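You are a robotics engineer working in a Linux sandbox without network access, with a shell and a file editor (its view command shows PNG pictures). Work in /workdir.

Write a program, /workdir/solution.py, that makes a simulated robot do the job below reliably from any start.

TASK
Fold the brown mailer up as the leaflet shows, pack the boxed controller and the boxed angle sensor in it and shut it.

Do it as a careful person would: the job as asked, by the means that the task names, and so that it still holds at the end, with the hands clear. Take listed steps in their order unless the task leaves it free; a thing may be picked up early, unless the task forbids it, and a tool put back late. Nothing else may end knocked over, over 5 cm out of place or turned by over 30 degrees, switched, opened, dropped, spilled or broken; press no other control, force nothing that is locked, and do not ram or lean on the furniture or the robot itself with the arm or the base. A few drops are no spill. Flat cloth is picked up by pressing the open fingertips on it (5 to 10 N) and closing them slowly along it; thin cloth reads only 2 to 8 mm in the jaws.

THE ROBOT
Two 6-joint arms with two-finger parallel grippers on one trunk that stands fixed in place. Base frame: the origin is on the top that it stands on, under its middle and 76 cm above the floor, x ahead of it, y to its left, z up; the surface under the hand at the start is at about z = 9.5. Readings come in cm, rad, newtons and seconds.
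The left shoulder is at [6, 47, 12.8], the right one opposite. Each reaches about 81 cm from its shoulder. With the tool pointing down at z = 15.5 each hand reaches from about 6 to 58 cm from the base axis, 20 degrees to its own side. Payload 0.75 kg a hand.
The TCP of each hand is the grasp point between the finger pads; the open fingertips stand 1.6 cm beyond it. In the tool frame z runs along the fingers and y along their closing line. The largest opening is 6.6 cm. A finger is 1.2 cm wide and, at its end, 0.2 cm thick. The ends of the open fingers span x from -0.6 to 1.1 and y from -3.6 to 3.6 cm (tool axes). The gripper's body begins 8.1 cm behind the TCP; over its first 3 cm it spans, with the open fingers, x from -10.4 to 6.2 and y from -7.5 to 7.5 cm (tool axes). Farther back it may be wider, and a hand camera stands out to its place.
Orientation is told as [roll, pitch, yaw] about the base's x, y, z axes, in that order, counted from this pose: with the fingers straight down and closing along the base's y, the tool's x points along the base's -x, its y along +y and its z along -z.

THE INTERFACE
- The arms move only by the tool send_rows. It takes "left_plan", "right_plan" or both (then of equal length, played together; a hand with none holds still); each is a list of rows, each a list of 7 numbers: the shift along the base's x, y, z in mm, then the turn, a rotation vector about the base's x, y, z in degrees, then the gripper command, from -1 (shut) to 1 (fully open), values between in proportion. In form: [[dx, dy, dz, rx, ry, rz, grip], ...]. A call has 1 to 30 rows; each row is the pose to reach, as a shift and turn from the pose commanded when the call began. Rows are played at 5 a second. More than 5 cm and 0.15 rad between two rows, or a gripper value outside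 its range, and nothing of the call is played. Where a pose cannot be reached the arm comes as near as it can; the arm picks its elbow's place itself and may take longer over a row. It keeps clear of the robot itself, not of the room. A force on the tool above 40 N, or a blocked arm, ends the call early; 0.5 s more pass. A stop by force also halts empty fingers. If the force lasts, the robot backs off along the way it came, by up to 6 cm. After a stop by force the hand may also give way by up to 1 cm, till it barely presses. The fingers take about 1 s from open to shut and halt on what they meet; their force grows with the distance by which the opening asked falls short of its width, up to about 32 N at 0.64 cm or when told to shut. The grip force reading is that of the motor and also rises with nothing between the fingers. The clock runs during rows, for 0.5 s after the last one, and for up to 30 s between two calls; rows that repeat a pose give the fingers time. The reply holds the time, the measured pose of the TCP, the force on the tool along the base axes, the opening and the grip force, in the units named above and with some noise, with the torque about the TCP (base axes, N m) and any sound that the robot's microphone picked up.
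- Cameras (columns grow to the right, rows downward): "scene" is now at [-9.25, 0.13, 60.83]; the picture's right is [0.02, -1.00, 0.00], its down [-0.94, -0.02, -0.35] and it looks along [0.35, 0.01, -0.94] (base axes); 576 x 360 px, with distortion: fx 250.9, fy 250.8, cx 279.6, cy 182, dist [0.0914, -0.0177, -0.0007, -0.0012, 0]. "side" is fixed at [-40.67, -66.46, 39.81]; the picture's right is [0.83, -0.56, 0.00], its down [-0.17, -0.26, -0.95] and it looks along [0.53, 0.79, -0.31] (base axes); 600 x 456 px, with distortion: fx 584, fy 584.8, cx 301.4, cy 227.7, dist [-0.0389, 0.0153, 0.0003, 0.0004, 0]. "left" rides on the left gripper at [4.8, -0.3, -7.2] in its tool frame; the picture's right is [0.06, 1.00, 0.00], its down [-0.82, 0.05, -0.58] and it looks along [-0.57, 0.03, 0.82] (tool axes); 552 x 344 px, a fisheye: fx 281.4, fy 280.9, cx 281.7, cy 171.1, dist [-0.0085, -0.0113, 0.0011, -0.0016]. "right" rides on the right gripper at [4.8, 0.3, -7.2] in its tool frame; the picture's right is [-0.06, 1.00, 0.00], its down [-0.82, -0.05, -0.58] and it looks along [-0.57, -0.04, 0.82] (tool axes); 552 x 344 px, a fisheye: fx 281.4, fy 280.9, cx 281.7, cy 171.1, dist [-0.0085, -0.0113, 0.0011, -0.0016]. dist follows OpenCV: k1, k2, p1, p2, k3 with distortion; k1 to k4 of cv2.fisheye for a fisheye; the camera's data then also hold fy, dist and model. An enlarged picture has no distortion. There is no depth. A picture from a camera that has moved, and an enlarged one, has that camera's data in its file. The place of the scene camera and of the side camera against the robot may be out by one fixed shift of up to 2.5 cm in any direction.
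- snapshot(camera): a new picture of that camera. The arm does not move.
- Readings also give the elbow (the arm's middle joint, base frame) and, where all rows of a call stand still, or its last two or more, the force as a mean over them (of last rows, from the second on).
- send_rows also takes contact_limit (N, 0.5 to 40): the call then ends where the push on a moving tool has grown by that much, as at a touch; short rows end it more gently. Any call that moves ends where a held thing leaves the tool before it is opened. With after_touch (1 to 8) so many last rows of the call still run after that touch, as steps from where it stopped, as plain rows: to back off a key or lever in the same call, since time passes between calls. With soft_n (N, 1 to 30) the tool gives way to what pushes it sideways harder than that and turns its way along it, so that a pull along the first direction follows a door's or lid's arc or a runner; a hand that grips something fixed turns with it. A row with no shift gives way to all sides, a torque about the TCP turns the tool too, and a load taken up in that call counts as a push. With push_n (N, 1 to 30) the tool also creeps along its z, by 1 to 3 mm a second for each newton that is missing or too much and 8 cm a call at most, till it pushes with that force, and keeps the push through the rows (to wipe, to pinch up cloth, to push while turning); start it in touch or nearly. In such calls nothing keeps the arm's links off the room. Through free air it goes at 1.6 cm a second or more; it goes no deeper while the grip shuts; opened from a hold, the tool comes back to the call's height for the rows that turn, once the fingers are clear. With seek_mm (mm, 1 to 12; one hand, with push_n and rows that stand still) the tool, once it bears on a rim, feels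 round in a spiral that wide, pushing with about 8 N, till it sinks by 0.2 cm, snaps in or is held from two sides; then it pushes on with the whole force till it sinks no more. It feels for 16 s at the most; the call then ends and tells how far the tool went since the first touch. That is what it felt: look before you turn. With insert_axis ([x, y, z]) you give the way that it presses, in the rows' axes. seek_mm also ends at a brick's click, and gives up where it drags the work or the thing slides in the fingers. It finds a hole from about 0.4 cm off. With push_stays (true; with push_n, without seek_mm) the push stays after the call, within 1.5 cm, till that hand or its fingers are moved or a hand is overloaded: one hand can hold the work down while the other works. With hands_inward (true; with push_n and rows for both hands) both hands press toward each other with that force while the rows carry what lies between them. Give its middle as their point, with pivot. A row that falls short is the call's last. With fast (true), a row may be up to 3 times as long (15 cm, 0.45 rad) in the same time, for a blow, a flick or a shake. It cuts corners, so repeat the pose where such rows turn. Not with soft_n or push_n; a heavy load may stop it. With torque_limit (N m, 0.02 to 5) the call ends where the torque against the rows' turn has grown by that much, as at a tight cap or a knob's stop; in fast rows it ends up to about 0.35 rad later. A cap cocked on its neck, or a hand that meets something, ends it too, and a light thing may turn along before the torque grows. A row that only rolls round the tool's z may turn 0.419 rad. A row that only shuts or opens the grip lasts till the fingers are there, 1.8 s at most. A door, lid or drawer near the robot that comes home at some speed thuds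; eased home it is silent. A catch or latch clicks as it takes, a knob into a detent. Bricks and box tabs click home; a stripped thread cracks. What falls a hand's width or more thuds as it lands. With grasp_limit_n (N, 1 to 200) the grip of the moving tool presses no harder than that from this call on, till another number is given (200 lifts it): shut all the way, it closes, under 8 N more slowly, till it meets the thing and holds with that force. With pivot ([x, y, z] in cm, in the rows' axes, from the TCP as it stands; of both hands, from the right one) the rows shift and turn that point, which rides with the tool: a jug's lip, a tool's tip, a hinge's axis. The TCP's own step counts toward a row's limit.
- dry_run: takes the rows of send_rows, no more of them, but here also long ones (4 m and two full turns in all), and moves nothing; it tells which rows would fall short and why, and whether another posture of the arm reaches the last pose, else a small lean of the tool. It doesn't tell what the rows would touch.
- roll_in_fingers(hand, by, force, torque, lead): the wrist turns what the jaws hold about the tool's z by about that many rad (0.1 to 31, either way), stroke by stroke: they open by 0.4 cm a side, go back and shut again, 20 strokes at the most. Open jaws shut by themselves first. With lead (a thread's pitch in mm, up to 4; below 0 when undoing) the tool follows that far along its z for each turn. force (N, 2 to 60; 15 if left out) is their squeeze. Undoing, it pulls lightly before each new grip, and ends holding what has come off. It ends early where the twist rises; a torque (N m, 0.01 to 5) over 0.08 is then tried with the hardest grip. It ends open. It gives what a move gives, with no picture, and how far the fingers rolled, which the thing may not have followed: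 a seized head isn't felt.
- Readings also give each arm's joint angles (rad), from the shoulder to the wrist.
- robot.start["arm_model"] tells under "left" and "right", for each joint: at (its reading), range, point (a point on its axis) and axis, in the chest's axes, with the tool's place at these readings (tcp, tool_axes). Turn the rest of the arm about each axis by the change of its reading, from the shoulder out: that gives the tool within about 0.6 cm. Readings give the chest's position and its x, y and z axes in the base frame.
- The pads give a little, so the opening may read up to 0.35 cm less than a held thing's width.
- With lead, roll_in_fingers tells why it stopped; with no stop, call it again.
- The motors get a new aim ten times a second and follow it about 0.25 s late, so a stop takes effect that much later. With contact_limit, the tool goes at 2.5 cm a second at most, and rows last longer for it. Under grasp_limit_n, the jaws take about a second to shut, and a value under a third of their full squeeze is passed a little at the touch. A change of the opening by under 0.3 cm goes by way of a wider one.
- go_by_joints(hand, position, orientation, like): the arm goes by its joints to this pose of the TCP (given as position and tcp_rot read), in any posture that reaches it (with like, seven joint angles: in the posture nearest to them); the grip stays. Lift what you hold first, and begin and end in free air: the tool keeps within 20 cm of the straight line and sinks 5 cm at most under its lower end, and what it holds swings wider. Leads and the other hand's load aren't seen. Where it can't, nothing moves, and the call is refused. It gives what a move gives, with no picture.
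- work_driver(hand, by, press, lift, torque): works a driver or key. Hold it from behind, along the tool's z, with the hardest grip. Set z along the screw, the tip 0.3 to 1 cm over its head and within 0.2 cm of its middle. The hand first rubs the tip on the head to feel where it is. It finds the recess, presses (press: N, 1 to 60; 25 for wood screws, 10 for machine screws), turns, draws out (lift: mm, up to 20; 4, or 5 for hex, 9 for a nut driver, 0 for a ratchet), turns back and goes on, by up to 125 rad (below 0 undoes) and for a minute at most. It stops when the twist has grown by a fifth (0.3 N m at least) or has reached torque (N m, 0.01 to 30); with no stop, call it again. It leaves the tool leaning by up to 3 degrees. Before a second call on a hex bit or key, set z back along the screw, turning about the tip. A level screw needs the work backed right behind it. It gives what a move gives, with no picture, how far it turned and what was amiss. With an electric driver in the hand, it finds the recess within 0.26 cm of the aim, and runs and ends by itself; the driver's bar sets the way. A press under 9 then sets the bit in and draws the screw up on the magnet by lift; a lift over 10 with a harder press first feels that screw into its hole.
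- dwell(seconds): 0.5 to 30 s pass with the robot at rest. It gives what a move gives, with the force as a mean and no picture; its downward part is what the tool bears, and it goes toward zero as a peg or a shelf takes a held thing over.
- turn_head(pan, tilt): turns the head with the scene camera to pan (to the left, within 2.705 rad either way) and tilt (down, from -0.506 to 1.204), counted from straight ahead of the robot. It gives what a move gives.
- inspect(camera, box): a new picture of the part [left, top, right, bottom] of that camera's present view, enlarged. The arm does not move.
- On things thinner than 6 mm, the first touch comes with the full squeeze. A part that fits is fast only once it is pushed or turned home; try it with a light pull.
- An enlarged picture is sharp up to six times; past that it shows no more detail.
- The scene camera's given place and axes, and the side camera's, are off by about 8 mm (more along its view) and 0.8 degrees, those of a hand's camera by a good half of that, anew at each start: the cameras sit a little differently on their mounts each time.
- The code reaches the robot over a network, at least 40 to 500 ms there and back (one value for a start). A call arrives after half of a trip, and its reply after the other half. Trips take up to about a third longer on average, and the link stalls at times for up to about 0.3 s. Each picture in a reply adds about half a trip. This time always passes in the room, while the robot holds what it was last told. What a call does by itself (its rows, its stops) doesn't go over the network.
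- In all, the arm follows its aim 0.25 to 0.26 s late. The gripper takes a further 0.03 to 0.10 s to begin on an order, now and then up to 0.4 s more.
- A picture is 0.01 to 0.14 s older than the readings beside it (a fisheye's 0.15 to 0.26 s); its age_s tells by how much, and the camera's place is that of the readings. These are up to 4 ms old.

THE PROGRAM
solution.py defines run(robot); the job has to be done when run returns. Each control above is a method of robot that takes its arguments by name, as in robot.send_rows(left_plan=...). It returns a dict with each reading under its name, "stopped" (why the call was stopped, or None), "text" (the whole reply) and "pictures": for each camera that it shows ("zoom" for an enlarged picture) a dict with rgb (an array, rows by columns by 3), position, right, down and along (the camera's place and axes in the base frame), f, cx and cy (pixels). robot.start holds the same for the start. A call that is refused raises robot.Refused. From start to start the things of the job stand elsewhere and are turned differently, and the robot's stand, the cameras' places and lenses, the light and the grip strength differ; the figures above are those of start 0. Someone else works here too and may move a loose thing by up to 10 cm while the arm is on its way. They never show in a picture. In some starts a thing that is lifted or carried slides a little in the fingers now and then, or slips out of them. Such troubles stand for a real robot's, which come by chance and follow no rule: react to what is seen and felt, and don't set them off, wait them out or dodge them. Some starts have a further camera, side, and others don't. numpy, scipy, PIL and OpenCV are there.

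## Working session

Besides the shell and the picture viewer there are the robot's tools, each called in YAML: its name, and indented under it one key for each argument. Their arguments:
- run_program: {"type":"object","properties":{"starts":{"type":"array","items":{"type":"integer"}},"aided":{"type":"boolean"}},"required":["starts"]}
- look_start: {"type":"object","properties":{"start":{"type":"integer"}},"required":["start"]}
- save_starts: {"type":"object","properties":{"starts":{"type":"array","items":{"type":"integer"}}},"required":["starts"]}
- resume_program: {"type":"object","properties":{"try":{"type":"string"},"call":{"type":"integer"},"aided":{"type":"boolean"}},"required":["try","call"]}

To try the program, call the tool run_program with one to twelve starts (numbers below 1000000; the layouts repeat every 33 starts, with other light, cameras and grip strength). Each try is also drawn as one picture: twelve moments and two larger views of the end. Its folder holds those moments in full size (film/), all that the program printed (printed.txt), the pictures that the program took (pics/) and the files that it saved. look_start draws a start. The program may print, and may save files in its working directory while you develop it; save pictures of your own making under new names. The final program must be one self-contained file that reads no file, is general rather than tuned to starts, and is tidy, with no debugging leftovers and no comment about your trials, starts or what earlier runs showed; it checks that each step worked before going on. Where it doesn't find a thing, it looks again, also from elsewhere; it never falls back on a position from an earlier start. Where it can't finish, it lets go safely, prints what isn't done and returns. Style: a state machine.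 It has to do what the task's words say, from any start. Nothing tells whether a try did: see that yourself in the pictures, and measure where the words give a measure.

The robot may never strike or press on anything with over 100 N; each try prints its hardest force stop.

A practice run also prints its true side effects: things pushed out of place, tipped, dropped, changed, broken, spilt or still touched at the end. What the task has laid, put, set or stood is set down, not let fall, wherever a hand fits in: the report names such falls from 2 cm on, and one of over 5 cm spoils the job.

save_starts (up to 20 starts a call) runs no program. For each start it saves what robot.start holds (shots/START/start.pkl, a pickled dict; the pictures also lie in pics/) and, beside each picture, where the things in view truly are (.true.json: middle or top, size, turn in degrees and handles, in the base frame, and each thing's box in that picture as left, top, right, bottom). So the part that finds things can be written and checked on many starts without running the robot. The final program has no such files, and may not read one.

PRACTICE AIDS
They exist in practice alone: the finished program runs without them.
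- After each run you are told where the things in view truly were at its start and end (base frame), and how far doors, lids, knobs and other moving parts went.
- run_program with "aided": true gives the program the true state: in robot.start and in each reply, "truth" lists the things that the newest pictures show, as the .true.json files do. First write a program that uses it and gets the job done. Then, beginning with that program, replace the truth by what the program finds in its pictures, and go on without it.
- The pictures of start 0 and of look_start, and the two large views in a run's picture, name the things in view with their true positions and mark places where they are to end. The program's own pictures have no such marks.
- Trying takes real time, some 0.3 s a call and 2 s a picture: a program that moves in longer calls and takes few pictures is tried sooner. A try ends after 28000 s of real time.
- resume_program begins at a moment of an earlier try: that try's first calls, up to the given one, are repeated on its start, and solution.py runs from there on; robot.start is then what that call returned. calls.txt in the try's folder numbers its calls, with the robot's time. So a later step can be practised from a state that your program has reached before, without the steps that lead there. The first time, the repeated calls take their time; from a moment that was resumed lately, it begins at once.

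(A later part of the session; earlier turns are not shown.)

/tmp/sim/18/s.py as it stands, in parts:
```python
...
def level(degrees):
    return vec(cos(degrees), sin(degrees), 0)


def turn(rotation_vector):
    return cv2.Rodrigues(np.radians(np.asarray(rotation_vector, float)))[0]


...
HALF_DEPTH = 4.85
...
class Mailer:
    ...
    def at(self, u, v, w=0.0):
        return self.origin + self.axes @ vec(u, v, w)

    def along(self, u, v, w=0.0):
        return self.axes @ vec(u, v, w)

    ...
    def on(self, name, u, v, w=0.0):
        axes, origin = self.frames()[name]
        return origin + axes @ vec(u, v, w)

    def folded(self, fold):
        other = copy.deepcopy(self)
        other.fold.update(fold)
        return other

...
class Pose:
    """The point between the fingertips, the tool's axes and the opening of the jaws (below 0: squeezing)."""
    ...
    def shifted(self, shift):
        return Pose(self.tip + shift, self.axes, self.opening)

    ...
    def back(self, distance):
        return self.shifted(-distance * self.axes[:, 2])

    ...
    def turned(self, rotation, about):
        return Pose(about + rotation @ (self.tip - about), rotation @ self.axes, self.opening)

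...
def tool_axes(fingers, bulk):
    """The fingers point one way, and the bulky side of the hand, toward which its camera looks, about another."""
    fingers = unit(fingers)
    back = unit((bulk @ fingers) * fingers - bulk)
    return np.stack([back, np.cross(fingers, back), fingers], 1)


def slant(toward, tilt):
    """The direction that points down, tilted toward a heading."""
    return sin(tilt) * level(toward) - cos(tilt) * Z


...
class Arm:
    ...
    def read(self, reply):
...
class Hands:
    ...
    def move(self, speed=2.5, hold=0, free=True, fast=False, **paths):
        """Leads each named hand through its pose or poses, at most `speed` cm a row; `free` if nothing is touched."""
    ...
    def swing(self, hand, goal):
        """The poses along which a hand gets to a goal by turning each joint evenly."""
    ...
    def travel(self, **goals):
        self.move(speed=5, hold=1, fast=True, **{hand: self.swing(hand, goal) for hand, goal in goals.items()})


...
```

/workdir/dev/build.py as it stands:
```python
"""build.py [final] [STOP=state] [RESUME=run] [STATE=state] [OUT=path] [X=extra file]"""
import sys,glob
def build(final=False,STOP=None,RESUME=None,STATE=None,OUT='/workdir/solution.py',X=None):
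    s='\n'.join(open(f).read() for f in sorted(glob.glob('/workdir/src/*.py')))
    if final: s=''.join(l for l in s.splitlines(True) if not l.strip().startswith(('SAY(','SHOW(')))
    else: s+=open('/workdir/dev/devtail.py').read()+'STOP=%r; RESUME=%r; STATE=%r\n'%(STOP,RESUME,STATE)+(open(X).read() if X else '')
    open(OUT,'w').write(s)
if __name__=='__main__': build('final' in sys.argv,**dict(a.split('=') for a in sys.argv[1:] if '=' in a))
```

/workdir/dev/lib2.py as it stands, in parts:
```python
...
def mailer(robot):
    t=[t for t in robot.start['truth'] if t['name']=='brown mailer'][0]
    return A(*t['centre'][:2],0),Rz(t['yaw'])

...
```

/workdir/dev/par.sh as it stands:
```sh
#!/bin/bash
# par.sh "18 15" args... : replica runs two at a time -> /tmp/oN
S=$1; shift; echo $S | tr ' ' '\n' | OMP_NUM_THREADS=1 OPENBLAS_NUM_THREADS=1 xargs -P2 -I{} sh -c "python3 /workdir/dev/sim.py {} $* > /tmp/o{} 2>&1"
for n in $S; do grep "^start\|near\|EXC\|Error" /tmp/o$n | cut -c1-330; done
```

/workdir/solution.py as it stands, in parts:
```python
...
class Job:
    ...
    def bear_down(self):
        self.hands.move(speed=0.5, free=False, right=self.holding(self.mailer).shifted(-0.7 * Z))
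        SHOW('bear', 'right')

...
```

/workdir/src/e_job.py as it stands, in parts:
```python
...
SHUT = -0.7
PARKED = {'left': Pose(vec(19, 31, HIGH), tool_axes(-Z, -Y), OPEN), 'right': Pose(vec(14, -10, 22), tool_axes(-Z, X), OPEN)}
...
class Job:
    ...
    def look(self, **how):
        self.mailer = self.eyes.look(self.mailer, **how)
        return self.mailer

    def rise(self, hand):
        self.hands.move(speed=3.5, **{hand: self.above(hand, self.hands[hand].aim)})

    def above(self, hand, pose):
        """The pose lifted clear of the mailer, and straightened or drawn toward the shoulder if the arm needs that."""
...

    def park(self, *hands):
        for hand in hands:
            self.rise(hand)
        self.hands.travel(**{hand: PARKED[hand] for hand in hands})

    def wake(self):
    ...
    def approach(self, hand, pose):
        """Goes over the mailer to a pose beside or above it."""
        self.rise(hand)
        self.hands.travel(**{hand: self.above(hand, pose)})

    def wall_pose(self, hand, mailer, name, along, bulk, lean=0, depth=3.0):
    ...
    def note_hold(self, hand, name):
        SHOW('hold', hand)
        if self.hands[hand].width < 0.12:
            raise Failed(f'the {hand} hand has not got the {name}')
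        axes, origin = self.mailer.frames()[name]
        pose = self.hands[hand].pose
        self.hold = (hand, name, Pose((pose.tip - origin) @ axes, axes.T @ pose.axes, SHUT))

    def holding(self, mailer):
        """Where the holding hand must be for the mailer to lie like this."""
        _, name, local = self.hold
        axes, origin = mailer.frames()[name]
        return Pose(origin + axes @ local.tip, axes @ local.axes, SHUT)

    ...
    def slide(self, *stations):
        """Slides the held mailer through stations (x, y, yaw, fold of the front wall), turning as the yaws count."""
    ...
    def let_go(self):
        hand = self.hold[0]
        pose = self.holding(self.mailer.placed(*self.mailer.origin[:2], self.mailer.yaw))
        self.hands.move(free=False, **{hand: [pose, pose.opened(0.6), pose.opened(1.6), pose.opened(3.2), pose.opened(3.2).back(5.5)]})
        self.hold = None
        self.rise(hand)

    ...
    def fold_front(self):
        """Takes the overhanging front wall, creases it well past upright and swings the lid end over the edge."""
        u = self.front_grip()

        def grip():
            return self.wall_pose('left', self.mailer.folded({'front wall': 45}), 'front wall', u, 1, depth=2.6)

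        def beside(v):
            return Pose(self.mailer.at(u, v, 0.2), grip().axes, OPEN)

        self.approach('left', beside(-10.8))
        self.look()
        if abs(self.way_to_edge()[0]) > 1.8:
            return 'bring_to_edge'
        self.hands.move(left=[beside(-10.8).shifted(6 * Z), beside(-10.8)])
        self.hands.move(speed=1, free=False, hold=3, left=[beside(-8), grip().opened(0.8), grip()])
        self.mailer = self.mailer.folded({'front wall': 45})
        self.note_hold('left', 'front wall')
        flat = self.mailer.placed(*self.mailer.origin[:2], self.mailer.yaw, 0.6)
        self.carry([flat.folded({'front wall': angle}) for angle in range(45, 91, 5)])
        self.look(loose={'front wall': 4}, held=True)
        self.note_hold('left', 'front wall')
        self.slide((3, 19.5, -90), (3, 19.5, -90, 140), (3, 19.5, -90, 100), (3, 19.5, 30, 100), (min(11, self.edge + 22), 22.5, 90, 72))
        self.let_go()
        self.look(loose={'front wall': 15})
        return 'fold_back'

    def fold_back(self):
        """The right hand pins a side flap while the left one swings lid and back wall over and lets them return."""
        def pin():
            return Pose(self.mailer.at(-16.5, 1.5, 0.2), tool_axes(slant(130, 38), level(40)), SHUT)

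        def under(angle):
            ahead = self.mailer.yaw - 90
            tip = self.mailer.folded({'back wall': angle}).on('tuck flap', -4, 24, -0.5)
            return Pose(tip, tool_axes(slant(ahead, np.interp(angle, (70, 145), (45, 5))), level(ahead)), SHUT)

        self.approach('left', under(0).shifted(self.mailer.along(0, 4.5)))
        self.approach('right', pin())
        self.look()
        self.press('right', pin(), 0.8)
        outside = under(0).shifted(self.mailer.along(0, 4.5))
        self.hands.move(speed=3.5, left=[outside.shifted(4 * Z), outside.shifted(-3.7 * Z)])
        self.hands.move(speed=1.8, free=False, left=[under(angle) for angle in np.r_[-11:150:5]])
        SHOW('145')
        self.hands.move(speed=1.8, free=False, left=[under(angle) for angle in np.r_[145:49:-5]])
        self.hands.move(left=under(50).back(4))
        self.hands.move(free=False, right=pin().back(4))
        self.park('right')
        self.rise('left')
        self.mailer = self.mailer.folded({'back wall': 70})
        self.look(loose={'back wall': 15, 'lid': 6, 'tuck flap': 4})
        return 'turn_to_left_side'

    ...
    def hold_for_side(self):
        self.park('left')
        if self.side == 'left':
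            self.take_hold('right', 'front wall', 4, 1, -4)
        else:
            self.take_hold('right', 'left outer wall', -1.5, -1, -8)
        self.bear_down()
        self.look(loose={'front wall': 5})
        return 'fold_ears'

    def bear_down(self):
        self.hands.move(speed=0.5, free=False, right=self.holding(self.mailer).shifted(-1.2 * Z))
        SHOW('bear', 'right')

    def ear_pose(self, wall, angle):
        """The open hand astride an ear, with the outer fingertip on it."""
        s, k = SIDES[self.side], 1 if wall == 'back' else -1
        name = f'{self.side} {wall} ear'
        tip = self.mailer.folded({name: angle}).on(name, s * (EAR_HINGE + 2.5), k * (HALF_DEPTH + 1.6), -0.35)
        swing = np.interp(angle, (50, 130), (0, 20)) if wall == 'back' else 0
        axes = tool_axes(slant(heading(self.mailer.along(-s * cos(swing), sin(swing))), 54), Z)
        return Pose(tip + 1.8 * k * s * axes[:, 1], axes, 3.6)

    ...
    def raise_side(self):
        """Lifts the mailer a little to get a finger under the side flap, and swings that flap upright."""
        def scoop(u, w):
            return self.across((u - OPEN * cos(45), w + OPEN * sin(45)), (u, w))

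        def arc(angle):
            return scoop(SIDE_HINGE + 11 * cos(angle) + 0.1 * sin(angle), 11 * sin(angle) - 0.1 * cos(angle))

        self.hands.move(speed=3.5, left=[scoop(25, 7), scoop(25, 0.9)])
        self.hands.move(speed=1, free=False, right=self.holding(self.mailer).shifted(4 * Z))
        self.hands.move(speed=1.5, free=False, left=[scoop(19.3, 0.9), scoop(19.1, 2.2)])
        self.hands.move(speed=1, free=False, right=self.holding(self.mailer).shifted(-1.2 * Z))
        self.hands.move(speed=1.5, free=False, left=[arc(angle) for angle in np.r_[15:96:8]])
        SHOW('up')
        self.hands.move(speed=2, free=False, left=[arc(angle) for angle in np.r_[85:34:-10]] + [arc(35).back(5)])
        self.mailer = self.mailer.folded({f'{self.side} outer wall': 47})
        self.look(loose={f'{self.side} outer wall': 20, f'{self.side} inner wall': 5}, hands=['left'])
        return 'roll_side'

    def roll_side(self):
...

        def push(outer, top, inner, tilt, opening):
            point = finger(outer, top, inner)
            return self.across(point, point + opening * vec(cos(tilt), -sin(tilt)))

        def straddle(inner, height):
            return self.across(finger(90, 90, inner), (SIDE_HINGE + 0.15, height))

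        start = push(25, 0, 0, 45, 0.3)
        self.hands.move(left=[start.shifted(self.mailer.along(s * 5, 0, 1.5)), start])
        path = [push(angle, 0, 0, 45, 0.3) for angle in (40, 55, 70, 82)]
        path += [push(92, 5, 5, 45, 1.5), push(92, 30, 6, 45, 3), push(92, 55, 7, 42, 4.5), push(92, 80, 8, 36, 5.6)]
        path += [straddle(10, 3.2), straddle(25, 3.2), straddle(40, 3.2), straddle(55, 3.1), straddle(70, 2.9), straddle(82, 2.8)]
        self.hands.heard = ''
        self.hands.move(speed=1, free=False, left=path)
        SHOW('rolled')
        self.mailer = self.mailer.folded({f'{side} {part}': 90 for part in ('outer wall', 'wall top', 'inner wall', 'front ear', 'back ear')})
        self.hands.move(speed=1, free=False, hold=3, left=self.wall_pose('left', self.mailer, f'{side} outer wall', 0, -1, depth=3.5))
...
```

```bash
cd /workdir && python3 - <<'E'
s=open('src/e_job.py').read()
s=s.replace("slant(130, 38), level(40)","slant(145, 38), level(55)")
old=s[s.index("    def bear_down("):s.index("    def ear_pose(")]
s=s.replace(old,"")
s=s.replace("        self.bear_down()\n","        self.hands.move(speed=0.5, free=False, right=self.hands['right'].aim.shifted(-1.1 * Z))\n        SHOW('bear', 'right')\n")
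s=s.replace("""        self.hands.move(speed=3.5, left=[scoop(25, 7), scoop(25, 0.9)])
        self.hands.move(speed=1, free=False, right=self.holding(self.mailer).shifted(4 * Z))
""","""        down = self.hands['right'].aim
        self.hands.move(speed=3.5, left=[scoop(25, 7), scoop(25, 0.9)])
        self.hands.move(speed=1, free=False, right=down.shifted(5 * Z))
""").replace("right=self.holding(self.mailer).shifted(-0.7 * Z))","right=down)")
open('src/e_job.py','w').write(s)
E
python3 dev/build.py STOP=turn_to_right_side; (dev/par.sh "15 11" stop=done > /tmp/par.out 2>&1 &)
```

```text
(no output)
```

run_program:
  starts: [18,6]
  aided: true

```text
start 18: the program ran to its end; ended at 249 s after 115 calls; force stops 0; side effects: mailer front is still touched; mailer left side is still touched; mailer left inner is still touched; picture: runs/032_start18/film.png
truly, at the start (base frame, cm): brown mailer middle [10.4, 21.0, 0.1], turned -68.0 degrees; boxed controller middle [8.6, -22.5, 1.4], turned -96.0 degrees; brown mailer inside top [10.8, 21.2, 0.3], turned -68.0 degrees; boxed angle sensor middle [-0.1, -21.6, 1.4], turned -96.0 degrees; red battery lead middle [34.3, -5.0, 12.0]; red crocodile clip middle [40.9, -7.8, 20.3], turned -85.0 degrees; lead battery middle [44.3, -8.1, 14.9], turned -85.0 degrees; brown mailer right inner wall middle [17.2, 4.3, 0.1], turned to -0.0 degrees (shut 90.0, open 0.0); red motor switch middle [28.8, -21.0, 11.8], turned to 12.0 degrees (shut -12.0, open 12.0); brown mailer right wall top middle [15.9, 7.3, 0.1], turned to -0.0 degrees (shut 90.0, open 0.0); black switch box middle [28.8, -21.0, 10.5], turned -90.0 degrees; brown mailer right back ear middle [21.4, 14.7, 0.1], turned to 0.0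 degrees (shut 90.0, open 0.0); brown mailer right lid wing middle [28.7, 18.1, 0.1], turned to 0.0 degrees (shut 90.0, open 0.0); grey usb cable middle [49.0, -1.1, 4.1]; brown mailer right outer wall middle [14.6, 10.5, 0.1], turned to -0.0 degrees (shut 90.0, open 0.0); black battery lead middle [40.1, -22.7, 13.5]
truly, at the end (base frame, cm): brown mailer middle [9.6, 18.8, 0.1], turned -12.0 degrees; boxed controller middle [8.6, -22.5, 1.4], turned -96.0 degrees; brown mailer inside top [9.7, 19.2, 0.3], turned -12.0 degrees; boxed angle sensor middle [-0.1, -21.6, 1.4], turned -96.0 degrees; brown mailer left inner wall middle [2.9, 20.2, 3.9], turned to 107.0 degrees (shut 90.0, open 0.0); brown mailer left wall top middle [1.7, 20.5, 6.6], turned to 54.5 degrees (shut 90.0, open 0.0); brown mailer left outer wall middle [1.5, 20.5, 3.3], turned to 88.5 degrees (shut 90.0, open 0.0); brown mailer left front ear middle [0.9, 16.2, 3.7], turned to 88.6 degrees (shut 90.0, open 0.0); brown mailer front wall middle [8.3, 12.6, 2.8], turned to 61.5 degrees (shut 90.0, open 0.0); brown mailer left back ear middle [2.9, 25.4, 3.8], turned to 88.3 degrees (shut 90.0, open 0.0); brown mailer right front ear middle [18.1, 10.5, 2.7], turned to -0.2 degrees (shut 90.0, open 0.0); brown mailer back wall middle [11.1, 25.5, 2.6], turned to 51.0 degrees (shut 90.0, open 0.0); brown mailer right outer wall middle [20.7, 16.4, 0.1], turned to 0.4 degrees (shut 90.0, open 0.0); brown mailer left lid wing middle [2.8, 32.3, 8.7], turned to 0.3 degrees (shut 90.0, open 0.0); brown mailer right wall top middle [24.1, 15.6, 0.2], turned to 0.0 degrees (shut 90.0, open 0.0); brown mailer lid middle [12.1, 30.3, 8.7], turned to 0.1 degrees (shut 90.0, open 0.0)
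truly, parts that move: brown mailer right inner wall turns from 90 (shut) to 0 (open) degrees: -0 at the start, -0 to -0 on the way, 0 at the end; red motor switch turns from -12 (shut) to 12 (open) degrees: 12 at the start, 12 to 12 on the way, 12 at the end; brown mailer right wall top turns from 90 (shut) to 0 (open) degrees: -0 at the start, -0 to -0 on the way, 0 at the end; brown mailer right back ear turns from 90 (shut) to 0 (open) degrees: 0 at the start, -1.3 to 0.4 on the way, -1.2 at the end; brown mailer right lid wing turns from 90 (shut) to 0 (open) degrees: 0 at the start, 0 to 0.4 on the way, 0.4 at the end; brown mailer right outer wall turns from 90 (shut) to 0 (open) degrees: -0 at the start, -0 to 0.6 on the way, 0.4 at the end; brown mailer right front ear turns from 90 (shut) to 0 (open) degrees: -0 at the start, -0.3 to -0 on the way, -0.2 at the end; brown mailer back wall turns from 90 (shut) to 0 (open) degrees: -0 at the start, -0 to 137.8 on the way, 51 at the end
EXC <run_path>.Failed: the move was stopped: stopped in row 30 (left hand): the held thing left the tool; the commanded pose is now the measured one | 1172:run > 1093:roll_side > 596:move > 615:play

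start 6: the program ran to its end; ended at 254 s after 120 calls; force stops 0; side effects: mailer left roll is still touched; mailer left inner is still touched; picture: runs/032_start6/film.png
truly, at the start (base frame, cm): brown mailer middle [10.2, 20.3, 0.1], turned -81.0 degrees; boxed controller middle [19.2, -19.4, 1.4], turned -35.0 degrees; brown mailer inside top [10.6, 20.3, 0.3], turned -81.0 degrees; boxed angle sensor middle [14.2, -26.6, 1.4], turned -35.0 degrees; red crocodile clip middle [40.9, -7.8, 20.3], turned -85.0 degrees; red battery lead middle [34.3, -5.0, 12.0]; lead battery middle [44.3, -8.1, 14.9], turned -85.0 degrees; mailer leaflet middle [48.7, 32.6, 13.3], turned -86.0 degrees; red motor switch middle [28.8, -21.0, 11.8], turned to 12.0 degrees (shut -12.0, open 12.0); black battery lead middle [40.1, -22.7, 13.5]; black switch box middle [28.8, -21.0, 10.5], turned -90.0 degrees; grey usb plug middle [47.6, -19.5, 11.7], turned 75.0 degrees; grey usb cable middle [49.0, -1.1, 4.1]; loose-ended white wire middle [40.4, -27.4, 12.0]; blue controller board middle [46.9, -24.5, 14.4], turned 57.0 degrees; thin red wire middle [42.2, -27.9, 11.8]
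truly, at the end (base frame, cm): brown mailer middle [7.8, 18.5, 0.1], turned -7.0 degrees; boxed controller middle [19.2, -19.4, 1.4], turned -35.0 degrees; brown mailer inside top [7.8, 18.9, 0.3], turned -7.0 degrees; boxed angle sensor middle [14.2, -26.6, 1.4], turned -35.0 degrees; brown mailer left outer wall middle [0.6, 19.4, 3.1], turned to 108.4 degrees (shut 90.0, open 0.0); brown mailer left wall top middle [1.7, 19.3, 6.3], turned to 6.0 degrees (shut 90.0, open 0.0); brown mailer left front ear middle [0.2, 14.0, 3.6], turned to 117.0 degrees (shut 90.0, open 0.0); brown mailer left inner wall middle [3.4, 19.1, 9.2], turned to 5.5 degrees (shut 90.0, open 0.0); brown mailer left back ear middle [1.6, 24.6, 3.6], turned to 118.1 degrees (shut 90.0, open 0.0); brown mailer front wall middle [7.0, 11.6, 2.5], turned to 48.6 degrees (shut 90.0, open 0.0); brown mailer back wall middle [8.6, 25.3, 2.6], turned to 50.7 degrees (shut 90.0, open 0.0); brown mailer left lid wing middle [-0.2, 31.4, 8.6], turned to 0.1 degrees (shut 90.0, open 0.0); brown mailer lid middle [9.3, 30.3, 8.6], turned to 0.2 degrees (shut 90.0, open 0.0); brown mailer right front ear middle [16.9, 10.5, 2.4], turned to 0.0 degrees (shut 90.0, open 0.0); brown mailer right back ear middle [18.6, 24.0, 2.4], turned to -1.2 degrees (shut 90.0, open 0.0); brown mailer right outer wall middle [19.1, 17.1, 0.1], turned to 0.2 degrees (shut 90.0, open 0.0)
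truly, parts that move: red motor switch turns from -12 (shut) to 12 (open) degrees: 12 at the start, 12 to 12 on the way, 12 at the end; brown mailer left lid wing turns from 90 (shut) to 0 (open) degrees: 0 at the start, 0 to 0.2 on the way, 0.1 at the end; brown mailer tuck flap turns from 90 (shut) to 0 (open) degrees: -0 at the start, -0 to 3.8 on the way, 1.3 at the end; brown mailer right inner wall turns from 90 (shut) to 0 (open) degrees: -0 at the start, -0 to 0.1 on the way, 0.1 at the end; brown mailer left back ear turns from 90 (shut) to 0 (open) degrees: 0 at the start, -1.3 to 149.4 on the way, 118.1 at the end; brown mailer back wall turns from 90 (shut) to 0 (open) degrees: -0 at the start, -0 to 137.8 on the way, 50.7 at the end; brown mailer lid turns from 90 (shut) to 0 (open) degrees: -0 at the start, -0 to 14.2 on the way, 0.2 at the end; brown mailer left outer wall turns from 90 (shut) to 0 (open) degrees: -0 at the start, -0.3 to 116.6 on the way, 108.4 at the end
EXC <run_path>.Failed: the left hand has not got the left outer wall | 1172:run > 1100:roll_side > 869:note_hold
```

```bash
cd /workdir && for n in 18 6; do sed -n '/STATE turn_to_left/,$p' runs/032_start$n/log.txt | cut -c1-200; done; cat /tmp/par.out
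```

```text
158 #75 STATE turn_to_left_side
163 #78   look 265 0.94 at [11.39 22.35  0.1 ] yaw 88.4 err [-0.81 -0.05 -0.  ] 1.4 tilt 0 FW 67/67 BW 67/66
169 #80   hold l tip [17.49 25.15  2.88] err [-0.12 -0.03 -0.21] rot [ 0.05  0.01 -0.33] F [ 0.5 -0.5  2.2] w 0.13
182 #84 STATE hold_for_side
190 #89   look 329 0.93 at [ 7.48 17.16  0.1 ] yaw -7.8 err [-0.62 -0.04  0.  ] 1.2 tilt 0 FW 66/67 BW 62/61
194 #91   hold r tip [10.51 10.83  3.03] err [-0.1   0.3  -0.05] rot [ 0.26  0.14 -0.06] F [-0.1 -3.2  0.1] w 0.15
196 #92   bear r tip [10.46 11.    2.89] err [-0.15  0.47  0.91] rot [ 1.18  0.18 -0.06] F [-0.8 -2.3 15. ] w 0.15
196 #93   look 335 0.92 at [ 7.52 17.78  0.1 ] yaw -8.3 err [-0.68 -0.12  0.  ] 0.7 tilt 0 FW 65/65 BW 61/61
196 #93 STATE fold_ears
207 #97   ear l tip [ 1.24 16.28  2.19] err [-0.07 -0.07 -0.02] rot [ 0.07  0.39 -0.06] F [0.6 3.8 2.4] w 3.57
207 #97   ear r tip [10.47 11.    2.86] err [-0.14  0.47  0.88] rot [ 1.48  0.14 -0.24] F [ 0.2 -0.9 10.1] w 0.16
210 #100   look 399 0.91 at [ 7.59 17.87  0.09] yaw -8.8 err [-0.71 -0.13 -0.01] 1.2 tilt 0 FW 64/64 BW 60/61 LFE 74/77
217 #102   ear l tip [ 2.07 21.46  2.29] err [-0.66  0.22  0.04] rot [-0.76  0.71  0.33] F [-12.    1.5   3.4] w 3.69
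217 #102   ear r tip [11.47 10.86  2.86] err [0.86 0.34 0.88] rot [ 1.42  0.08 -1.32] F [ 4.6 -2.5 13.2] w 0.14
220 #105   look 477 0.93 at [ 8.71 17.82  0.09] yaw -10.4 err [-0.69 -0.08 -0.01] 0.6 tilt 0 FW 64/64 BW 66/67 LFE 74/72 LBE 51/51
220 #105 STATE raise_side
236 #110   up l tip [ 3.83 18.76 13.27] err [ 0.05  0.04 -0.12] rot [ 0.5   0.06 -0.33] F [-3.4 -3.3  0.2] w 6.59
236 #110   up r tip [11.58 11.56  2.78] err [0.16 0.33 1.02] rot [ 1.15 -0.3  -0.24] F [-1.1 -1.8 11.9] w 0.15
238 #113   look 355 0.73 at [ 8.82 18.87  0.11] yaw -11.6 err [-0.88  0.17  0.01] 0.4 tilt 0 FW 60/62 BW 56/51 L -4 LFE 74/77 LBE 52/51 LOW 32/40 LIW 21/1
238 #113 STATE roll_side
249 #115 TEXT ['stopped in row 30 (left hand): the held thing left the tool; the commanded pose is now the measured one']
249 #115 EXC <run_path>.Failed: the move was stopped: stopped in row 30 (left hand): the held thing left the tool; the commanded pose is now the measured one | 1172:run > 1093:roll_side > 596:move > 6
156 #75 STATE turn_to_left_side
162 #78   look 257 0.94 at [12.67 21.83  0.1 ] yaw 87.8 err [ 0.07  0.33 -0.  ] -0.2 tilt 0 FW 55/56 BW 66
168 #80   hold l tip [19.26 24.72  2.65] err [-0.21  0.14 -0.12] rot [ 0.39 -0.02 -0.38] F [1.  0.9 3.7] w 0.15
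180 #84 STATE hold_for_side
187 #89   look 353 0.91 at [ 7.6  17.58  0.1 ] yaw -6.6 err [0.1  0.38 0.  ] 0.4 tilt 0 FW 56/56 BW 61/62
192 #91   hold r tip [10.62 10.63  2.94] err [-0.18  0.14  0.14] rot [ 0.35 -0.37  0.16] F [ 0.3 -3.3  0.4] w 0.18
193 #92   bear r tip [10.61 10.84  2.66] err [-0.19  0.34  0.97] rot [ 1.63 -0.26  0.27] F [-0.4 -3.5  9.2] w 0.18
193 #93   look 331 0.89 at [ 7.61 18.12  0.1 ] yaw -6.4 err [0.11 0.42 0.  ] -0.4 tilt 0 FW 53/53 BW 60/61
193 #93 STATE fold_ears
205 #97   ear l tip [ 1.34 16.2   1.96] err [-0.07  0.18 -0.35] rot [ 0.14 -0.09  0.11] F [-0.6  2.2  1.7] w 3.58
205 #97   ear r tip [10.7  10.86  2.59] err [-0.1   0.36  0.9 ] rot [ 1.52 -0.03  0.1 ] F [-1.3 -2.6 10.1] w 0.17
208 #100   look 395 0.91 at [ 7.72 18.21  0.1 ] yaw -6.7 err [ 0.12  0.41 -0.  ] 0.3 tilt 0 FW 52/52 BW 60/61 LFE 80/78
214 #102   ear l tip [ 2.74 21.51  2.03] err [-0.01  0.09 -0.22] rot [0.19 0.24 0.14] F [-4.  -3.  -1.1] w 3.62
214 #102   ear r tip [10.73 10.87  2.58] err [-0.07  0.37  0.89] rot [ 1.52 -0.03  0.1 ] F [-0.9 -2.3 11.2] w 0.18
217 #105   look 460 0.92 at [ 7.78 18.25  0.1 ] yaw -7.0 err [0.08 0.35 0.  ] -0.0 tilt 0 FW 52/52 BW 58/59 LFE 80/78 LBE 77/76
217 #105 STATE raise_side
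232 #110   up l tip [ 2.92 18.88 13.21] err [ 0.11  0.02 -0.19] rot [ 0.34 -0.21  0.41] F [-3.3 -3.1 -0.1] w 6.59
232 #110   up r tip [10.78 11.21  2.48] err [0.05 0.14 0.88] rot [ 1.05  0.03 -0.14] F [-0.4 -2.7  9.4] w 0.15
235 #113   look 465 0.87 at [ 7.89 18.81  0.11] yaw -7.7 err [0.09 0.41 0.01] -0.7 tilt 0 FW 49/49 BW 58/58 LFE 80/78 LBE 77/76 LOW 36/41 LIW 15/1
235 #113 STATE roll_side
245 #115   rolled l tip [ 0.27 19.82  3.17] err [-0.04 -0.01  0.19] rot [-0.2  -0.29  0.18] F [-2.2 -2.3  2.2] w 1.38
245 #115   rolled r tip [10.79 11.26  2.43] err [0.06 0.18 0.83] rot [ 1.17  0.03 -0.03] F [ 0.8 -2.8  9.4] w 0.17
247 #116   squeezed l tip [ 0.24 19.77  3.13] err [ 0.2  -0.09  0.27] rot [-0.19 -0.27  0.45] F [-0.1 -2.6  4.1] w 0.0
247 #116   squeezed r tip [10.79 11.26  2.43] err [0.06 0.18 0.83] rot [ 1.17  0.03 -0.03] F [ 0.1 -2.7 10. ] w 0.17
254 #120   hold l tip [ 0.24 19.79  3.12] err [ 0.2  -0.07  0.26] rot [-0.28 -0.14  0.38] F [-0.8 -2.7  0.2] w 0.0
254 #120 EXC <run_path>.Failed: the left hand has not got the left outer wall | 1172:run > 1100:roll_side > 869:note_hold
start 15 t 234 peak 24 {'name': 'brown mailer', 'centre': [9.9, 14.0, 0.2], 'yaw': 144.7, 'tilt': 1} FW 68 BW 69 RFE 62 RBE 39 LFE 88 LBE 88 LOW 88 LWT 92 LIW 90 {'left'}
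  near post/left rail 1.3 @81-81; 1.3 @194-195
  near shelf/right rail 0.0 @105-106; 0.9 @216-234
  near shelf/right d405 1.4 @168-186
  near postclamp/left rail 0.7 @194-195
234 #136 EXC Failed: the left hand cannot reach [-5.9 23.4  6.1] | 1172:run > 1060:raise_side > 594:move > 547:lead
start 11 t 237 peak 21 {'name': 'brown mailer', 'centre': [9.8, 14.1, 0.4], 'yaw': 144.4, 'tilt': 3} FW 67 BW 70 RFE 59 RBE 19 LFE 88 LBE 88 LOW 88 LWT 90 LIW 91 {'left'}
  near shelf/right d405 -0.0 @88-105
  near shelf/right rail 0.3 @105-105; 1.3 @225-237
  near postclamp/left rail 0.7 @196-198
  near post/left rail 1.1 @196-197
237 #137 EXC Failed: the left hand cannot reach [-5.8 23.6  6.1] | 1172:run > 1060:raise_side > 594:move > 547:lead
```

```bash
cd /workdir && for n in 18 6; do sed -n '/STATE fold_front/,/STATE turn_to_left/p' runs/032_start$n/log.txt | grep -v STATE| cut -c1-170; done; ls runs/032_start6/film runs/032_start6/pics | tr '\n' ' '; python3 dev/lk.py 032_start18 100 105 113 w=400 c=3
```

```text
88 #48   look 374 0.91 at [-1.49 19.46  0.1 ] yaw -69.3 err [-0.69 -0.24 -0.  ] 0.7 tilt 0
95 #50   hold l tip [-9.52 19.74  2.63] err [-0.02  0.1  -0.05] rot [ 0.28 -0.62  0.03] F [-3.1 -3.6  0. ] w 0.24
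98 #52   look 279 0.93 at [-1.19 19.51  0.28] yaw -69.4 err [-0.69 -0.29  0.18] 0.6 tilt 0 FW 90/85
98 #52   hold l tip [-7.18 20.54  4.47] err [-0.03 -0.1   0.17] rot [ 0.08 -0.45 -0.06] F [-0.5 -3.3  4.9] w 0.2
120 #58   look 386 0.96 at [10.93 22.39  0.1 ] yaw 89.8 err [-0.77 -0.01  0.  ] 0.8 tilt 0 FW 67/67
129 #63   look 373 0.94 at [10.92 22.38  0.1 ] yaw 89.8 err [-0.78 -0.02  0.  ] 0.8 tilt 0 FW 67/67
133 #65   press r tip [9.52 6.11 0.07] err [0.16 0.23 0.58] rot [ 0.58  0.08 -0.43] F [ 0.8 -2.1  8.1] w 0.0
144 #68   145 l tip [22.2  18.14 10.48] err [ 0.05 -0.2   0.01] rot [-0.03  0.05  0.07] F [-0.9 -0.1  2.2] w 0.01
144 #68   145 r tip [9.6  6.17 0.08] err [0.23 0.29 0.58] rot [ 0.7   0.42 -0.85] F [ 0.6 -1.6 10.2] w 0.0
158 #75   look 262 0.94 at [11.39 22.35  0.1 ] yaw 88.5 err [-0.81 -0.05 -0.  ] 1.5 tilt 0 FW 67 BW 67/66
85 #48   look 350 0.91 at [-1.06 17.75  0.1 ] yaw -84.5 err [0.14 0.35 0.  ] -0.5 tilt 0
96 #50   hold l tip [-8.59 19.96  2.69] err [ 0.15 -0.07  0.01] rot [ 0.21 -0.22  0.01] F [-2.3 -1.4 -0.5] w 0.84
99 #52   look 252 0.95 at [ 1.15 17.81  0.32] yaw -84.7 err [0.05 0.31 0.02] 0.3 tilt 3 FW 90/63
99 #52   hold l tip [-6.03 20.15  4.38] err [ 0.03 -0.05  0.12] rot [-0.25 -0.3  -0.  ] F [-1.9 -2.3  1.2] w 0.83
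120 #58   look 389 0.94 at [12.27 22.01  0.1 ] yaw 89.1 err [ 0.07  0.31 -0.  ] 0.1 tilt 0 FW 56/56
129 #63   look 379 0.92 at [12.26 22.01  0.1 ] yaw 89.0 err [ 0.06  0.31 -0.  ] 0.0 tilt 0 FW 55/56
133 #65   press r tip [10.67  5.74  0.14] err [0.19 0.2  0.64] rot [ 0.74 -0.08 -0.27] F [ 1.  -1.4  8.6] w 0.01
144 #68   145 l tip [23.53 17.71 10.46] err [ 0.06 -0.1   0.03] rot [-0.12 -0.08  0.03] F [-0.4 -0.4  2.4] w 0.02
144 #68   145 r tip [10.72  5.78  0.13] err [0.24 0.25 0.63] rot [ 0.86  0.32 -0.71] F [ 0.6 -0.4 10.1] w 0.01
156 #75   look 258 0.93 at [12.67 21.83  0.1 ] yaw 87.8 err [ 0.07  0.33 -0.  ] -0.2 tilt 0 FW 55 BW 66/66
runs/032_start6/film: 00_0s.png 01_15s.png 02_33s.png 03_51s.png 04_67s.png 05_88s.png 06_107s.png 07_129s.png 08_162s.png 09_195s.png 10_222s.png 11_254s.png  runs/032_start6/pics: 000_left.json 000_left.png 000_right.json 000_right.png 000_scene.json 000_scene.png 000_side.json 000_side.png 007_scene.json 007_scene.png 008_zoom.json 008_zoom.png 010_left.json 010_left.png 013_left.json 013_left.png 015_left.json 015_left.png 018_left.json 018_left.png 023_right.json 023_right.png 026_right.json 026_right.png 029_right.json 029_right.png 033_zoom.json 033_zoom.png 034_scene.json 034_scene.png 037_zoom.json 037_zoom.png 045_zoom.json 045_zoom.png 048_zoom.json 048_zoom.png 056_zoom.json 056_zoom.png 059_zoom.json 059_zoom.png 065_zoom.json 065_zoom.png 074_zoom.json 074_zoom.png 080_zoom.json 080_zoom.png 094_zoom.json 094_zoom.png 098_zoom.json 098_zoom.png 111_zoom.json 111_zoom.png 115_zoom.json 115_zoom.png 123_left.json 123_left.png 124_zoom.json 124_zoom.png 128_left.json 128_left.png 129_zoom.json 129_zoom.png 138_left.json 138_left.png 139_zoom.json 139_zoom.png 
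```

View /tmp/m.png

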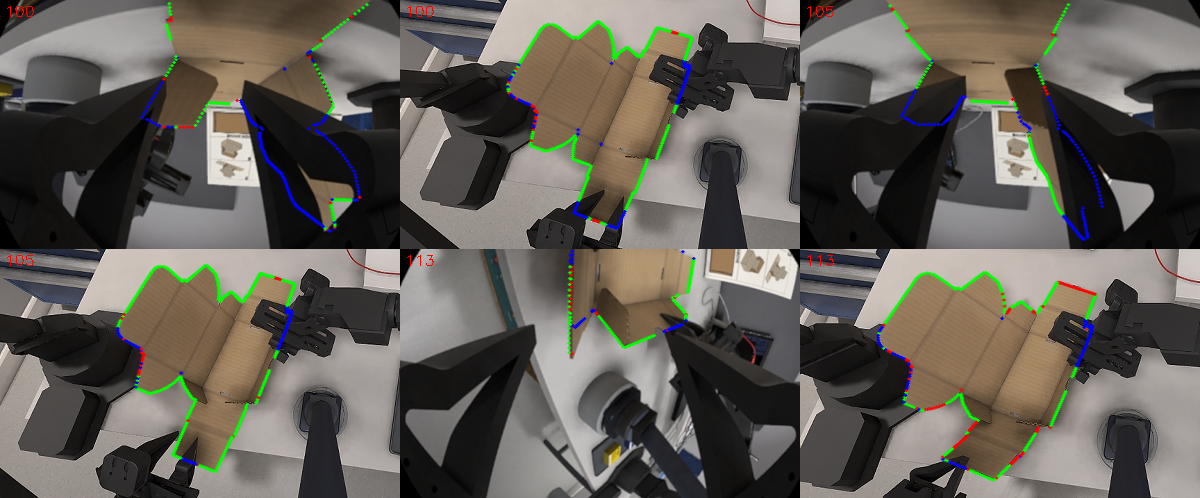

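```bash
cd /workdir && python3 - <<'E'
s=open('src/e_job.py').read()
s=s.replace("'front wall', u, 1, depth=2.6)","'front wall', u, 1)").replace("left=[beside(-8), grip()","left=[beside(-7.1), grip()")
s=s.replace("self.slide((3, 19.5, -90), (3, 19.5, -90, 140), (3, 19.5, -90, 100), (3, 19.5, 30, 100), (min(11, self.edge + 22), 22.5, 90, 72))","self.slide((3, 19.5, -90, 110), (3, 19.5, 30, 100), (min(11, self.edge + 22), 22.5, 90, 58))")
s=s.replace("""        self.let_go()
        self.look(loose={'front wall': 15})
""","""        self.let_go()
        self.mailer = self.mailer.folded({'front wall': 52})
        self.look(loose={'front wall': 15})
""")
s=s.replace("width < 0.12","width < 0.07")
old=s[s.index("        self.hands.move(speed=1.8, free=False, left=[under(angle) for angle in np.r_[-11"):s.index("        return 'turn_to_left_side'")]
new='''        self.hands.move(speed=1.8, free=False, hold=1, left=[under(angle) for angle in np.r_[-11:160:5]])
        SHOW('back over')
        self.hands.move(speed=2.2, free=False, left=[under(angle) for angle in np.r_[150:59:-5]] + [under(60).back(4)])
        self.mailer = self.mailer.folded({'back wall': 75})
        self.approach('left', behind(25))
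        self.look(loose={'back wall': 15, 'lid': 6, 'tuck flap': 4})
        self.hands.move(speed=3, left=[behind(25).shifted(self.mailer.along(0, -3, 6)), behind(25).shifted(self.mailer.along(0, -3)), behind(25)])
        self.hands.move(speed=1.2, free=False, hold=1, left=[behind(angle) for angle in np.r_[35:156:10]])
        SHOW('front over')
        self.hands.move(speed=1.5, free=False, left=[behind(angle) for angle in np.r_[145:54:-15]] + [behind(55).back(4)])
        self.hands.move(free=False, right=pin().back(4))
        self.park('right')
        self.rise('left')
        self.mailer = self.mailer.folded({'front wall': 77})
        self.look(loose={'front wall': 15})
'''
s=s.replace(old,new)
s=s.replace("""        self.approach('left', under(0)""","""        def behind(angle):
            tip = self.mailer.folded({'front wall': angle}).on('front wall', 3, -9.3, -0.5)
            return Pose(tip, tool_axes(slant(self.mailer.yaw + 90, np.interp(angle, (60, 150), (50, 10))), self.mailer.along(0, -1)), SHUT)

        self.approach('left', under(0)""")
s=s.replace("""        self.hands.move(speed=0.5, free=False, right=self.hands['right'].aim.shifted(-1.1 * Z))
""","""        if self.side == 'left':
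            self.slide((*self.mailer.origin[:2], self.mailer.yaw, 82))
        self.hands.move(speed=0.5, free=False, right=self.hands['right'].aim.shifted(-1.1 * Z))
""")
s=s.replace("""        start = push(25, 0, 0, 45, 0.3)
""","""        if side == 'left':
            hinge = self.mailer.at(0, -HALF_DEPTH)
            upright = turn((self.mailer.fold['front wall'] - 90) * self.mailer.along(1, 0))
            self.hands.move(speed=0.5, free=False, right=self.hands['right'].aim.turned(upright, hinge - 1.1 * Z))
            self.mailer = self.mailer.folded({'front wall': 90})
            self.look()
        start = push(25, 0, 0, 45, 0.3)
""")
s=s.replace("self.look(loose={f'{self.side} outer wall': 20, f'{self.side} inner wall': 5}, hands=['left'])","self.look(loose={f'{self.side} outer wall': 20}, hands=['left'])")
open('src/e_job.py','w').write(s)
E
dev/par.sh "18 11" resume=fold_front stop=turn_to_right_side; cat /tmp/o18 | grep -v "r tip" | cut -c1-160
```

```text
start 18 t 110 peak 20 {'name': 'brown mailer', 'centre': [11.7, 22.4, 0.1], 'yaw': 87.4, 'tilt': 0} FW 52 BW 76 L 3 set()
  near post/left rail 0.9 @80-80
  near leaflet/left d405 -0.0 @109-110
110 #64 EXC Failed: the move was stopped: force | 1191:run > 998:fold_back > 596:move > 615:play
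start 11 t 108 peak 26 {'name': 'brown mailer', 'centre': [11.8, 21.9, 0.1], 'yaw': 88.1, 'tilt': 0} FW 53 BW 76 L 2 set()
  near post/left rail 1.1 @79-79
  near shelf/right d405 0.1 @86-87; -0.0 @90-93
  near leaflet/left d405 -0.0 @107-108
108 #63 EXC Failed: the move was stopped: force | 1191:run > 998:fold_back > 596:move > 615:play
start 18 t 110 peak 20 {'name': 'brown mailer', 'centre': [11.7, 22.4, 0.1], 'yaw': 87.4, 'tilt': 0} FW 52 BW 76 L 3 set()
  near post/left rail 0.9 @80-80
  near leaflet/left d405 -0.0 @109-110
49 #36 STATE fold_front
52 #39   look 400 0.99 at [-2.65 19.4   0.1 ] yaw -69.7 err [ 0.05  0.   -0.  ] -0.0 tilt 0
57 #41   hold l tip [-10.1   19.71   2.67] err [ 0.29 -0.03  0.27] rot [ 0.09 -0.89 -0.12] F [2.8 1.  3.3] w 0.41
60 #43   look 281 0.99 at [-1.56 19.54  0.22] yaw -70.3 err [0.04 0.04 0.12] -0.1 tilt 0 FW 90/84
60 #43   hold l tip [-7.65 20.54  4.22] err [ 0.19 -0.01  0.26] rot [-0.   -0.43 -0.25] F [4.2 1.3 0. ] w 0.41
78 #49   look 406 0.99 at [10.8  22.44  0.1 ] yaw 89.8 err [ 0.1   0.04 -0.  ] -0.0 tilt 0 FW 52/52
78 #49 STATE fold_back
85 #54   look 394 0.99 at [10.8  22.44  0.1 ] yaw 89.8 err [ 0.1   0.04 -0.  ] -0.0 tilt 0 FW 52/52
99 #59   back over l tip [23.53 18.25  7.39] err [-0.13 -0.14  0.03] rot [-0.28  0.19  0.04] F [-0.4 -0.8  1.2] w 0.19
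108 #63   look 284 0.96 at [11.76 22.46  0.1 ] yaw 87.3 err [ 0.06  0.06 -0.  ] -0.1 tilt 0 FW 52/52 BW 76/76
110 #64 EXC Failed: the move was stopped: force | 1191:run > 998:fold_back > 596:move > 615:play
30 s
```

```bash
cd /workdir && python3 - <<'E'
s=open('src/e_job.py').read()
s=s.replace("self.slide((3, 19.5, -90, 110), (3, 19.5, 30, 100), (min(11, self.edge + 22), 22.5, 90, 58))","self.slide((3, 19.5, -90), (3, 19.5, -90, 141), (3, 19.5, -90, 100), (3, 19.5, 30), (min(9.5, self.edge + 22), 22.5, 90, 72))")
s=s.replace("        self.mailer = self.mailer.folded({'front wall': 52})\n","")
old=s[s.index("        def behind(angle):"):s.index("        self.approach('left', under(0)")]
s=s.replace(old,"")
old=s[s.index("        self.mailer = self.mailer.folded({'back wall': 75})"):s.index("        return 'turn_to_left_side'")]
new='''        self.hands.move(free=False, right=pin().back(4))
        self.park('right')
        self.rise('left')
        self.mailer = self.mailer.folded({'back wall': 73})
        self.look(loose={'back wall': 15, 'lid': 6, 'tuck flap': 4})
'''
s=s.replace(old,new)
s=s.replace("""        self.hands.travel(**{hand: self.above(hand, pose)})
""","""        route = self.hands.swing(hand, self.above(hand, pose))
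        self.hands.move(speed=5, hold=1, fast=True, **{hand: [self.above(hand, step) for step in route]})
""")
s=s.replace("""        for hand in hands:
            self.rise(hand)
        self.hands.travel(**{hand: PARKED[hand] for hand in hands})
""","""        self.approach(hand, PARKED[hand])
""").replace("def park(self, *hands):","def park(self, hand):")
open('src/e_job.py','w').write(s)
E
dev/par.sh "18 11" resume=fold_front stop=turn_to_right_side; sed -n '/STATE hold_for/,$p' /tmp/o18 | grep -v "r tip" | cut -c1-160
```

```text
start 18 t 188 peak 10 {'name': 'brown mailer', 'centre': [8.4, 17.3, 0.1], 'yaw': -7.2, 'tilt': 0} FW 90 BW 75 L 3 LFE 73 LBE 13 LOW 6 LWT 25 set()
188 #108 EXC Failed: the right hand cannot reach [12.  12.   5.2] | 1178:run > 1104:roll_side > 900:let_go > 594:move > 547:lead
start 11 t 190 peak 10 {'name': 'brown mailer', 'centre': [8.4, 17.3, 0.1], 'yaw': -7.9, 'tilt': 0} FW 90 BW 75 L 3 LFE 73 LBE 13 LOW 6 LWT 25 set()
190 #109 EXC Failed: the right hand cannot reach [11.9 12.1  5.2] | 1178:run > 1104:roll_side > 900:let_go > 594:move > 547:lead
129 #73 STATE hold_for_side
135 #78   look 343 0.97 at [ 7.55 16.76  0.1 ] yaw -7.6 err [ 0.05 -0.04 -0.  ] -0.1 tilt 0 FW 69/69 BW 75/76 L 4/3
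141 #83   look 325 0.96 at [ 7.53 16.92  0.1 ] yaw -7.8 err [0.03 0.02 0.  ] -0.0 tilt 0 FW 82/81 BW 75/76
141 #83 STATE fold_ears
150 #87   ear l tip [ 1.14 16.16  1.86] err [-0.28  0.15 -0.04] rot [ 0.11  0.25 -0.11] F [-2.8  1.5  1.9] w 3.59
153 #90   look 461 0.96 at [ 7.63 17.2   0.12] yaw -7.6 err [0.03 0.   0.02] -0.1 tilt 0 FW 81/81 BW 76/76 LFE 79/76
158 #92   ear l tip [ 1.58 21.09  1.59] err [-1.05  1.16 -0.46] rot [1.3  1.9  1.83] F [-7.7  5.8  0.4] w 3.79
161 #95   look 520 0.97 at [ 8.22 16.97  0.11] yaw -7.3 err [ 0.02 -0.03  0.01] -0.1 tilt 0 FW 81/81 BW 76/76 LFE 79/76 LBE 11/11
161 #95 STATE raise_side
174 #100   up l tip [ 3.25 17.59 13.4 ] err [ 0.01  0.   -0.  ] rot [ 0.   -0.    0.01] F [-0.  0. -0.] w 6.6
177 #103   look 385 0.83 at [ 8.5  17.29  0.1 ] yaw -7.3 err [ 0.1  -0.11  0.  ] 0.2 tilt 0 FW 80/80 BW 74/74 LFE 79/76 LBE 10/13 LOW 20/6 LWT 0/25
177 #103 STATE roll_side
178 #105   look 237 0.86 at [ 8.52 17.27  0.1 ] yaw -7.1 err [ 0.12 -0.13 -0.  ] 0.3 tilt 0 FW 90/90 BW 74/74 LFE 79/76 LBE 10/13 LOW 21/6 LWT 0/25
186 #107   rolled l tip [ 0.94 18.19  3.04] err [ 0.02 -0.02  0.07] rot [-0.11 -0.01 -0.  ] F [0.2 0.3 0.9] w 1.39
188 #108   squeezed l tip [ 0.66 18.25  2.85] err [ 0.01 -0.   -0.  ] rot [ 0.   -0.01  0.01] F [0.  0.  0.1] w 0.0
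188 #108 EXC Failed: the right hand cannot reach [12.  12.   5.2] | 1178:run > 1104:roll_side > 900:let_go > 594:move > 547:lead
58 s
```

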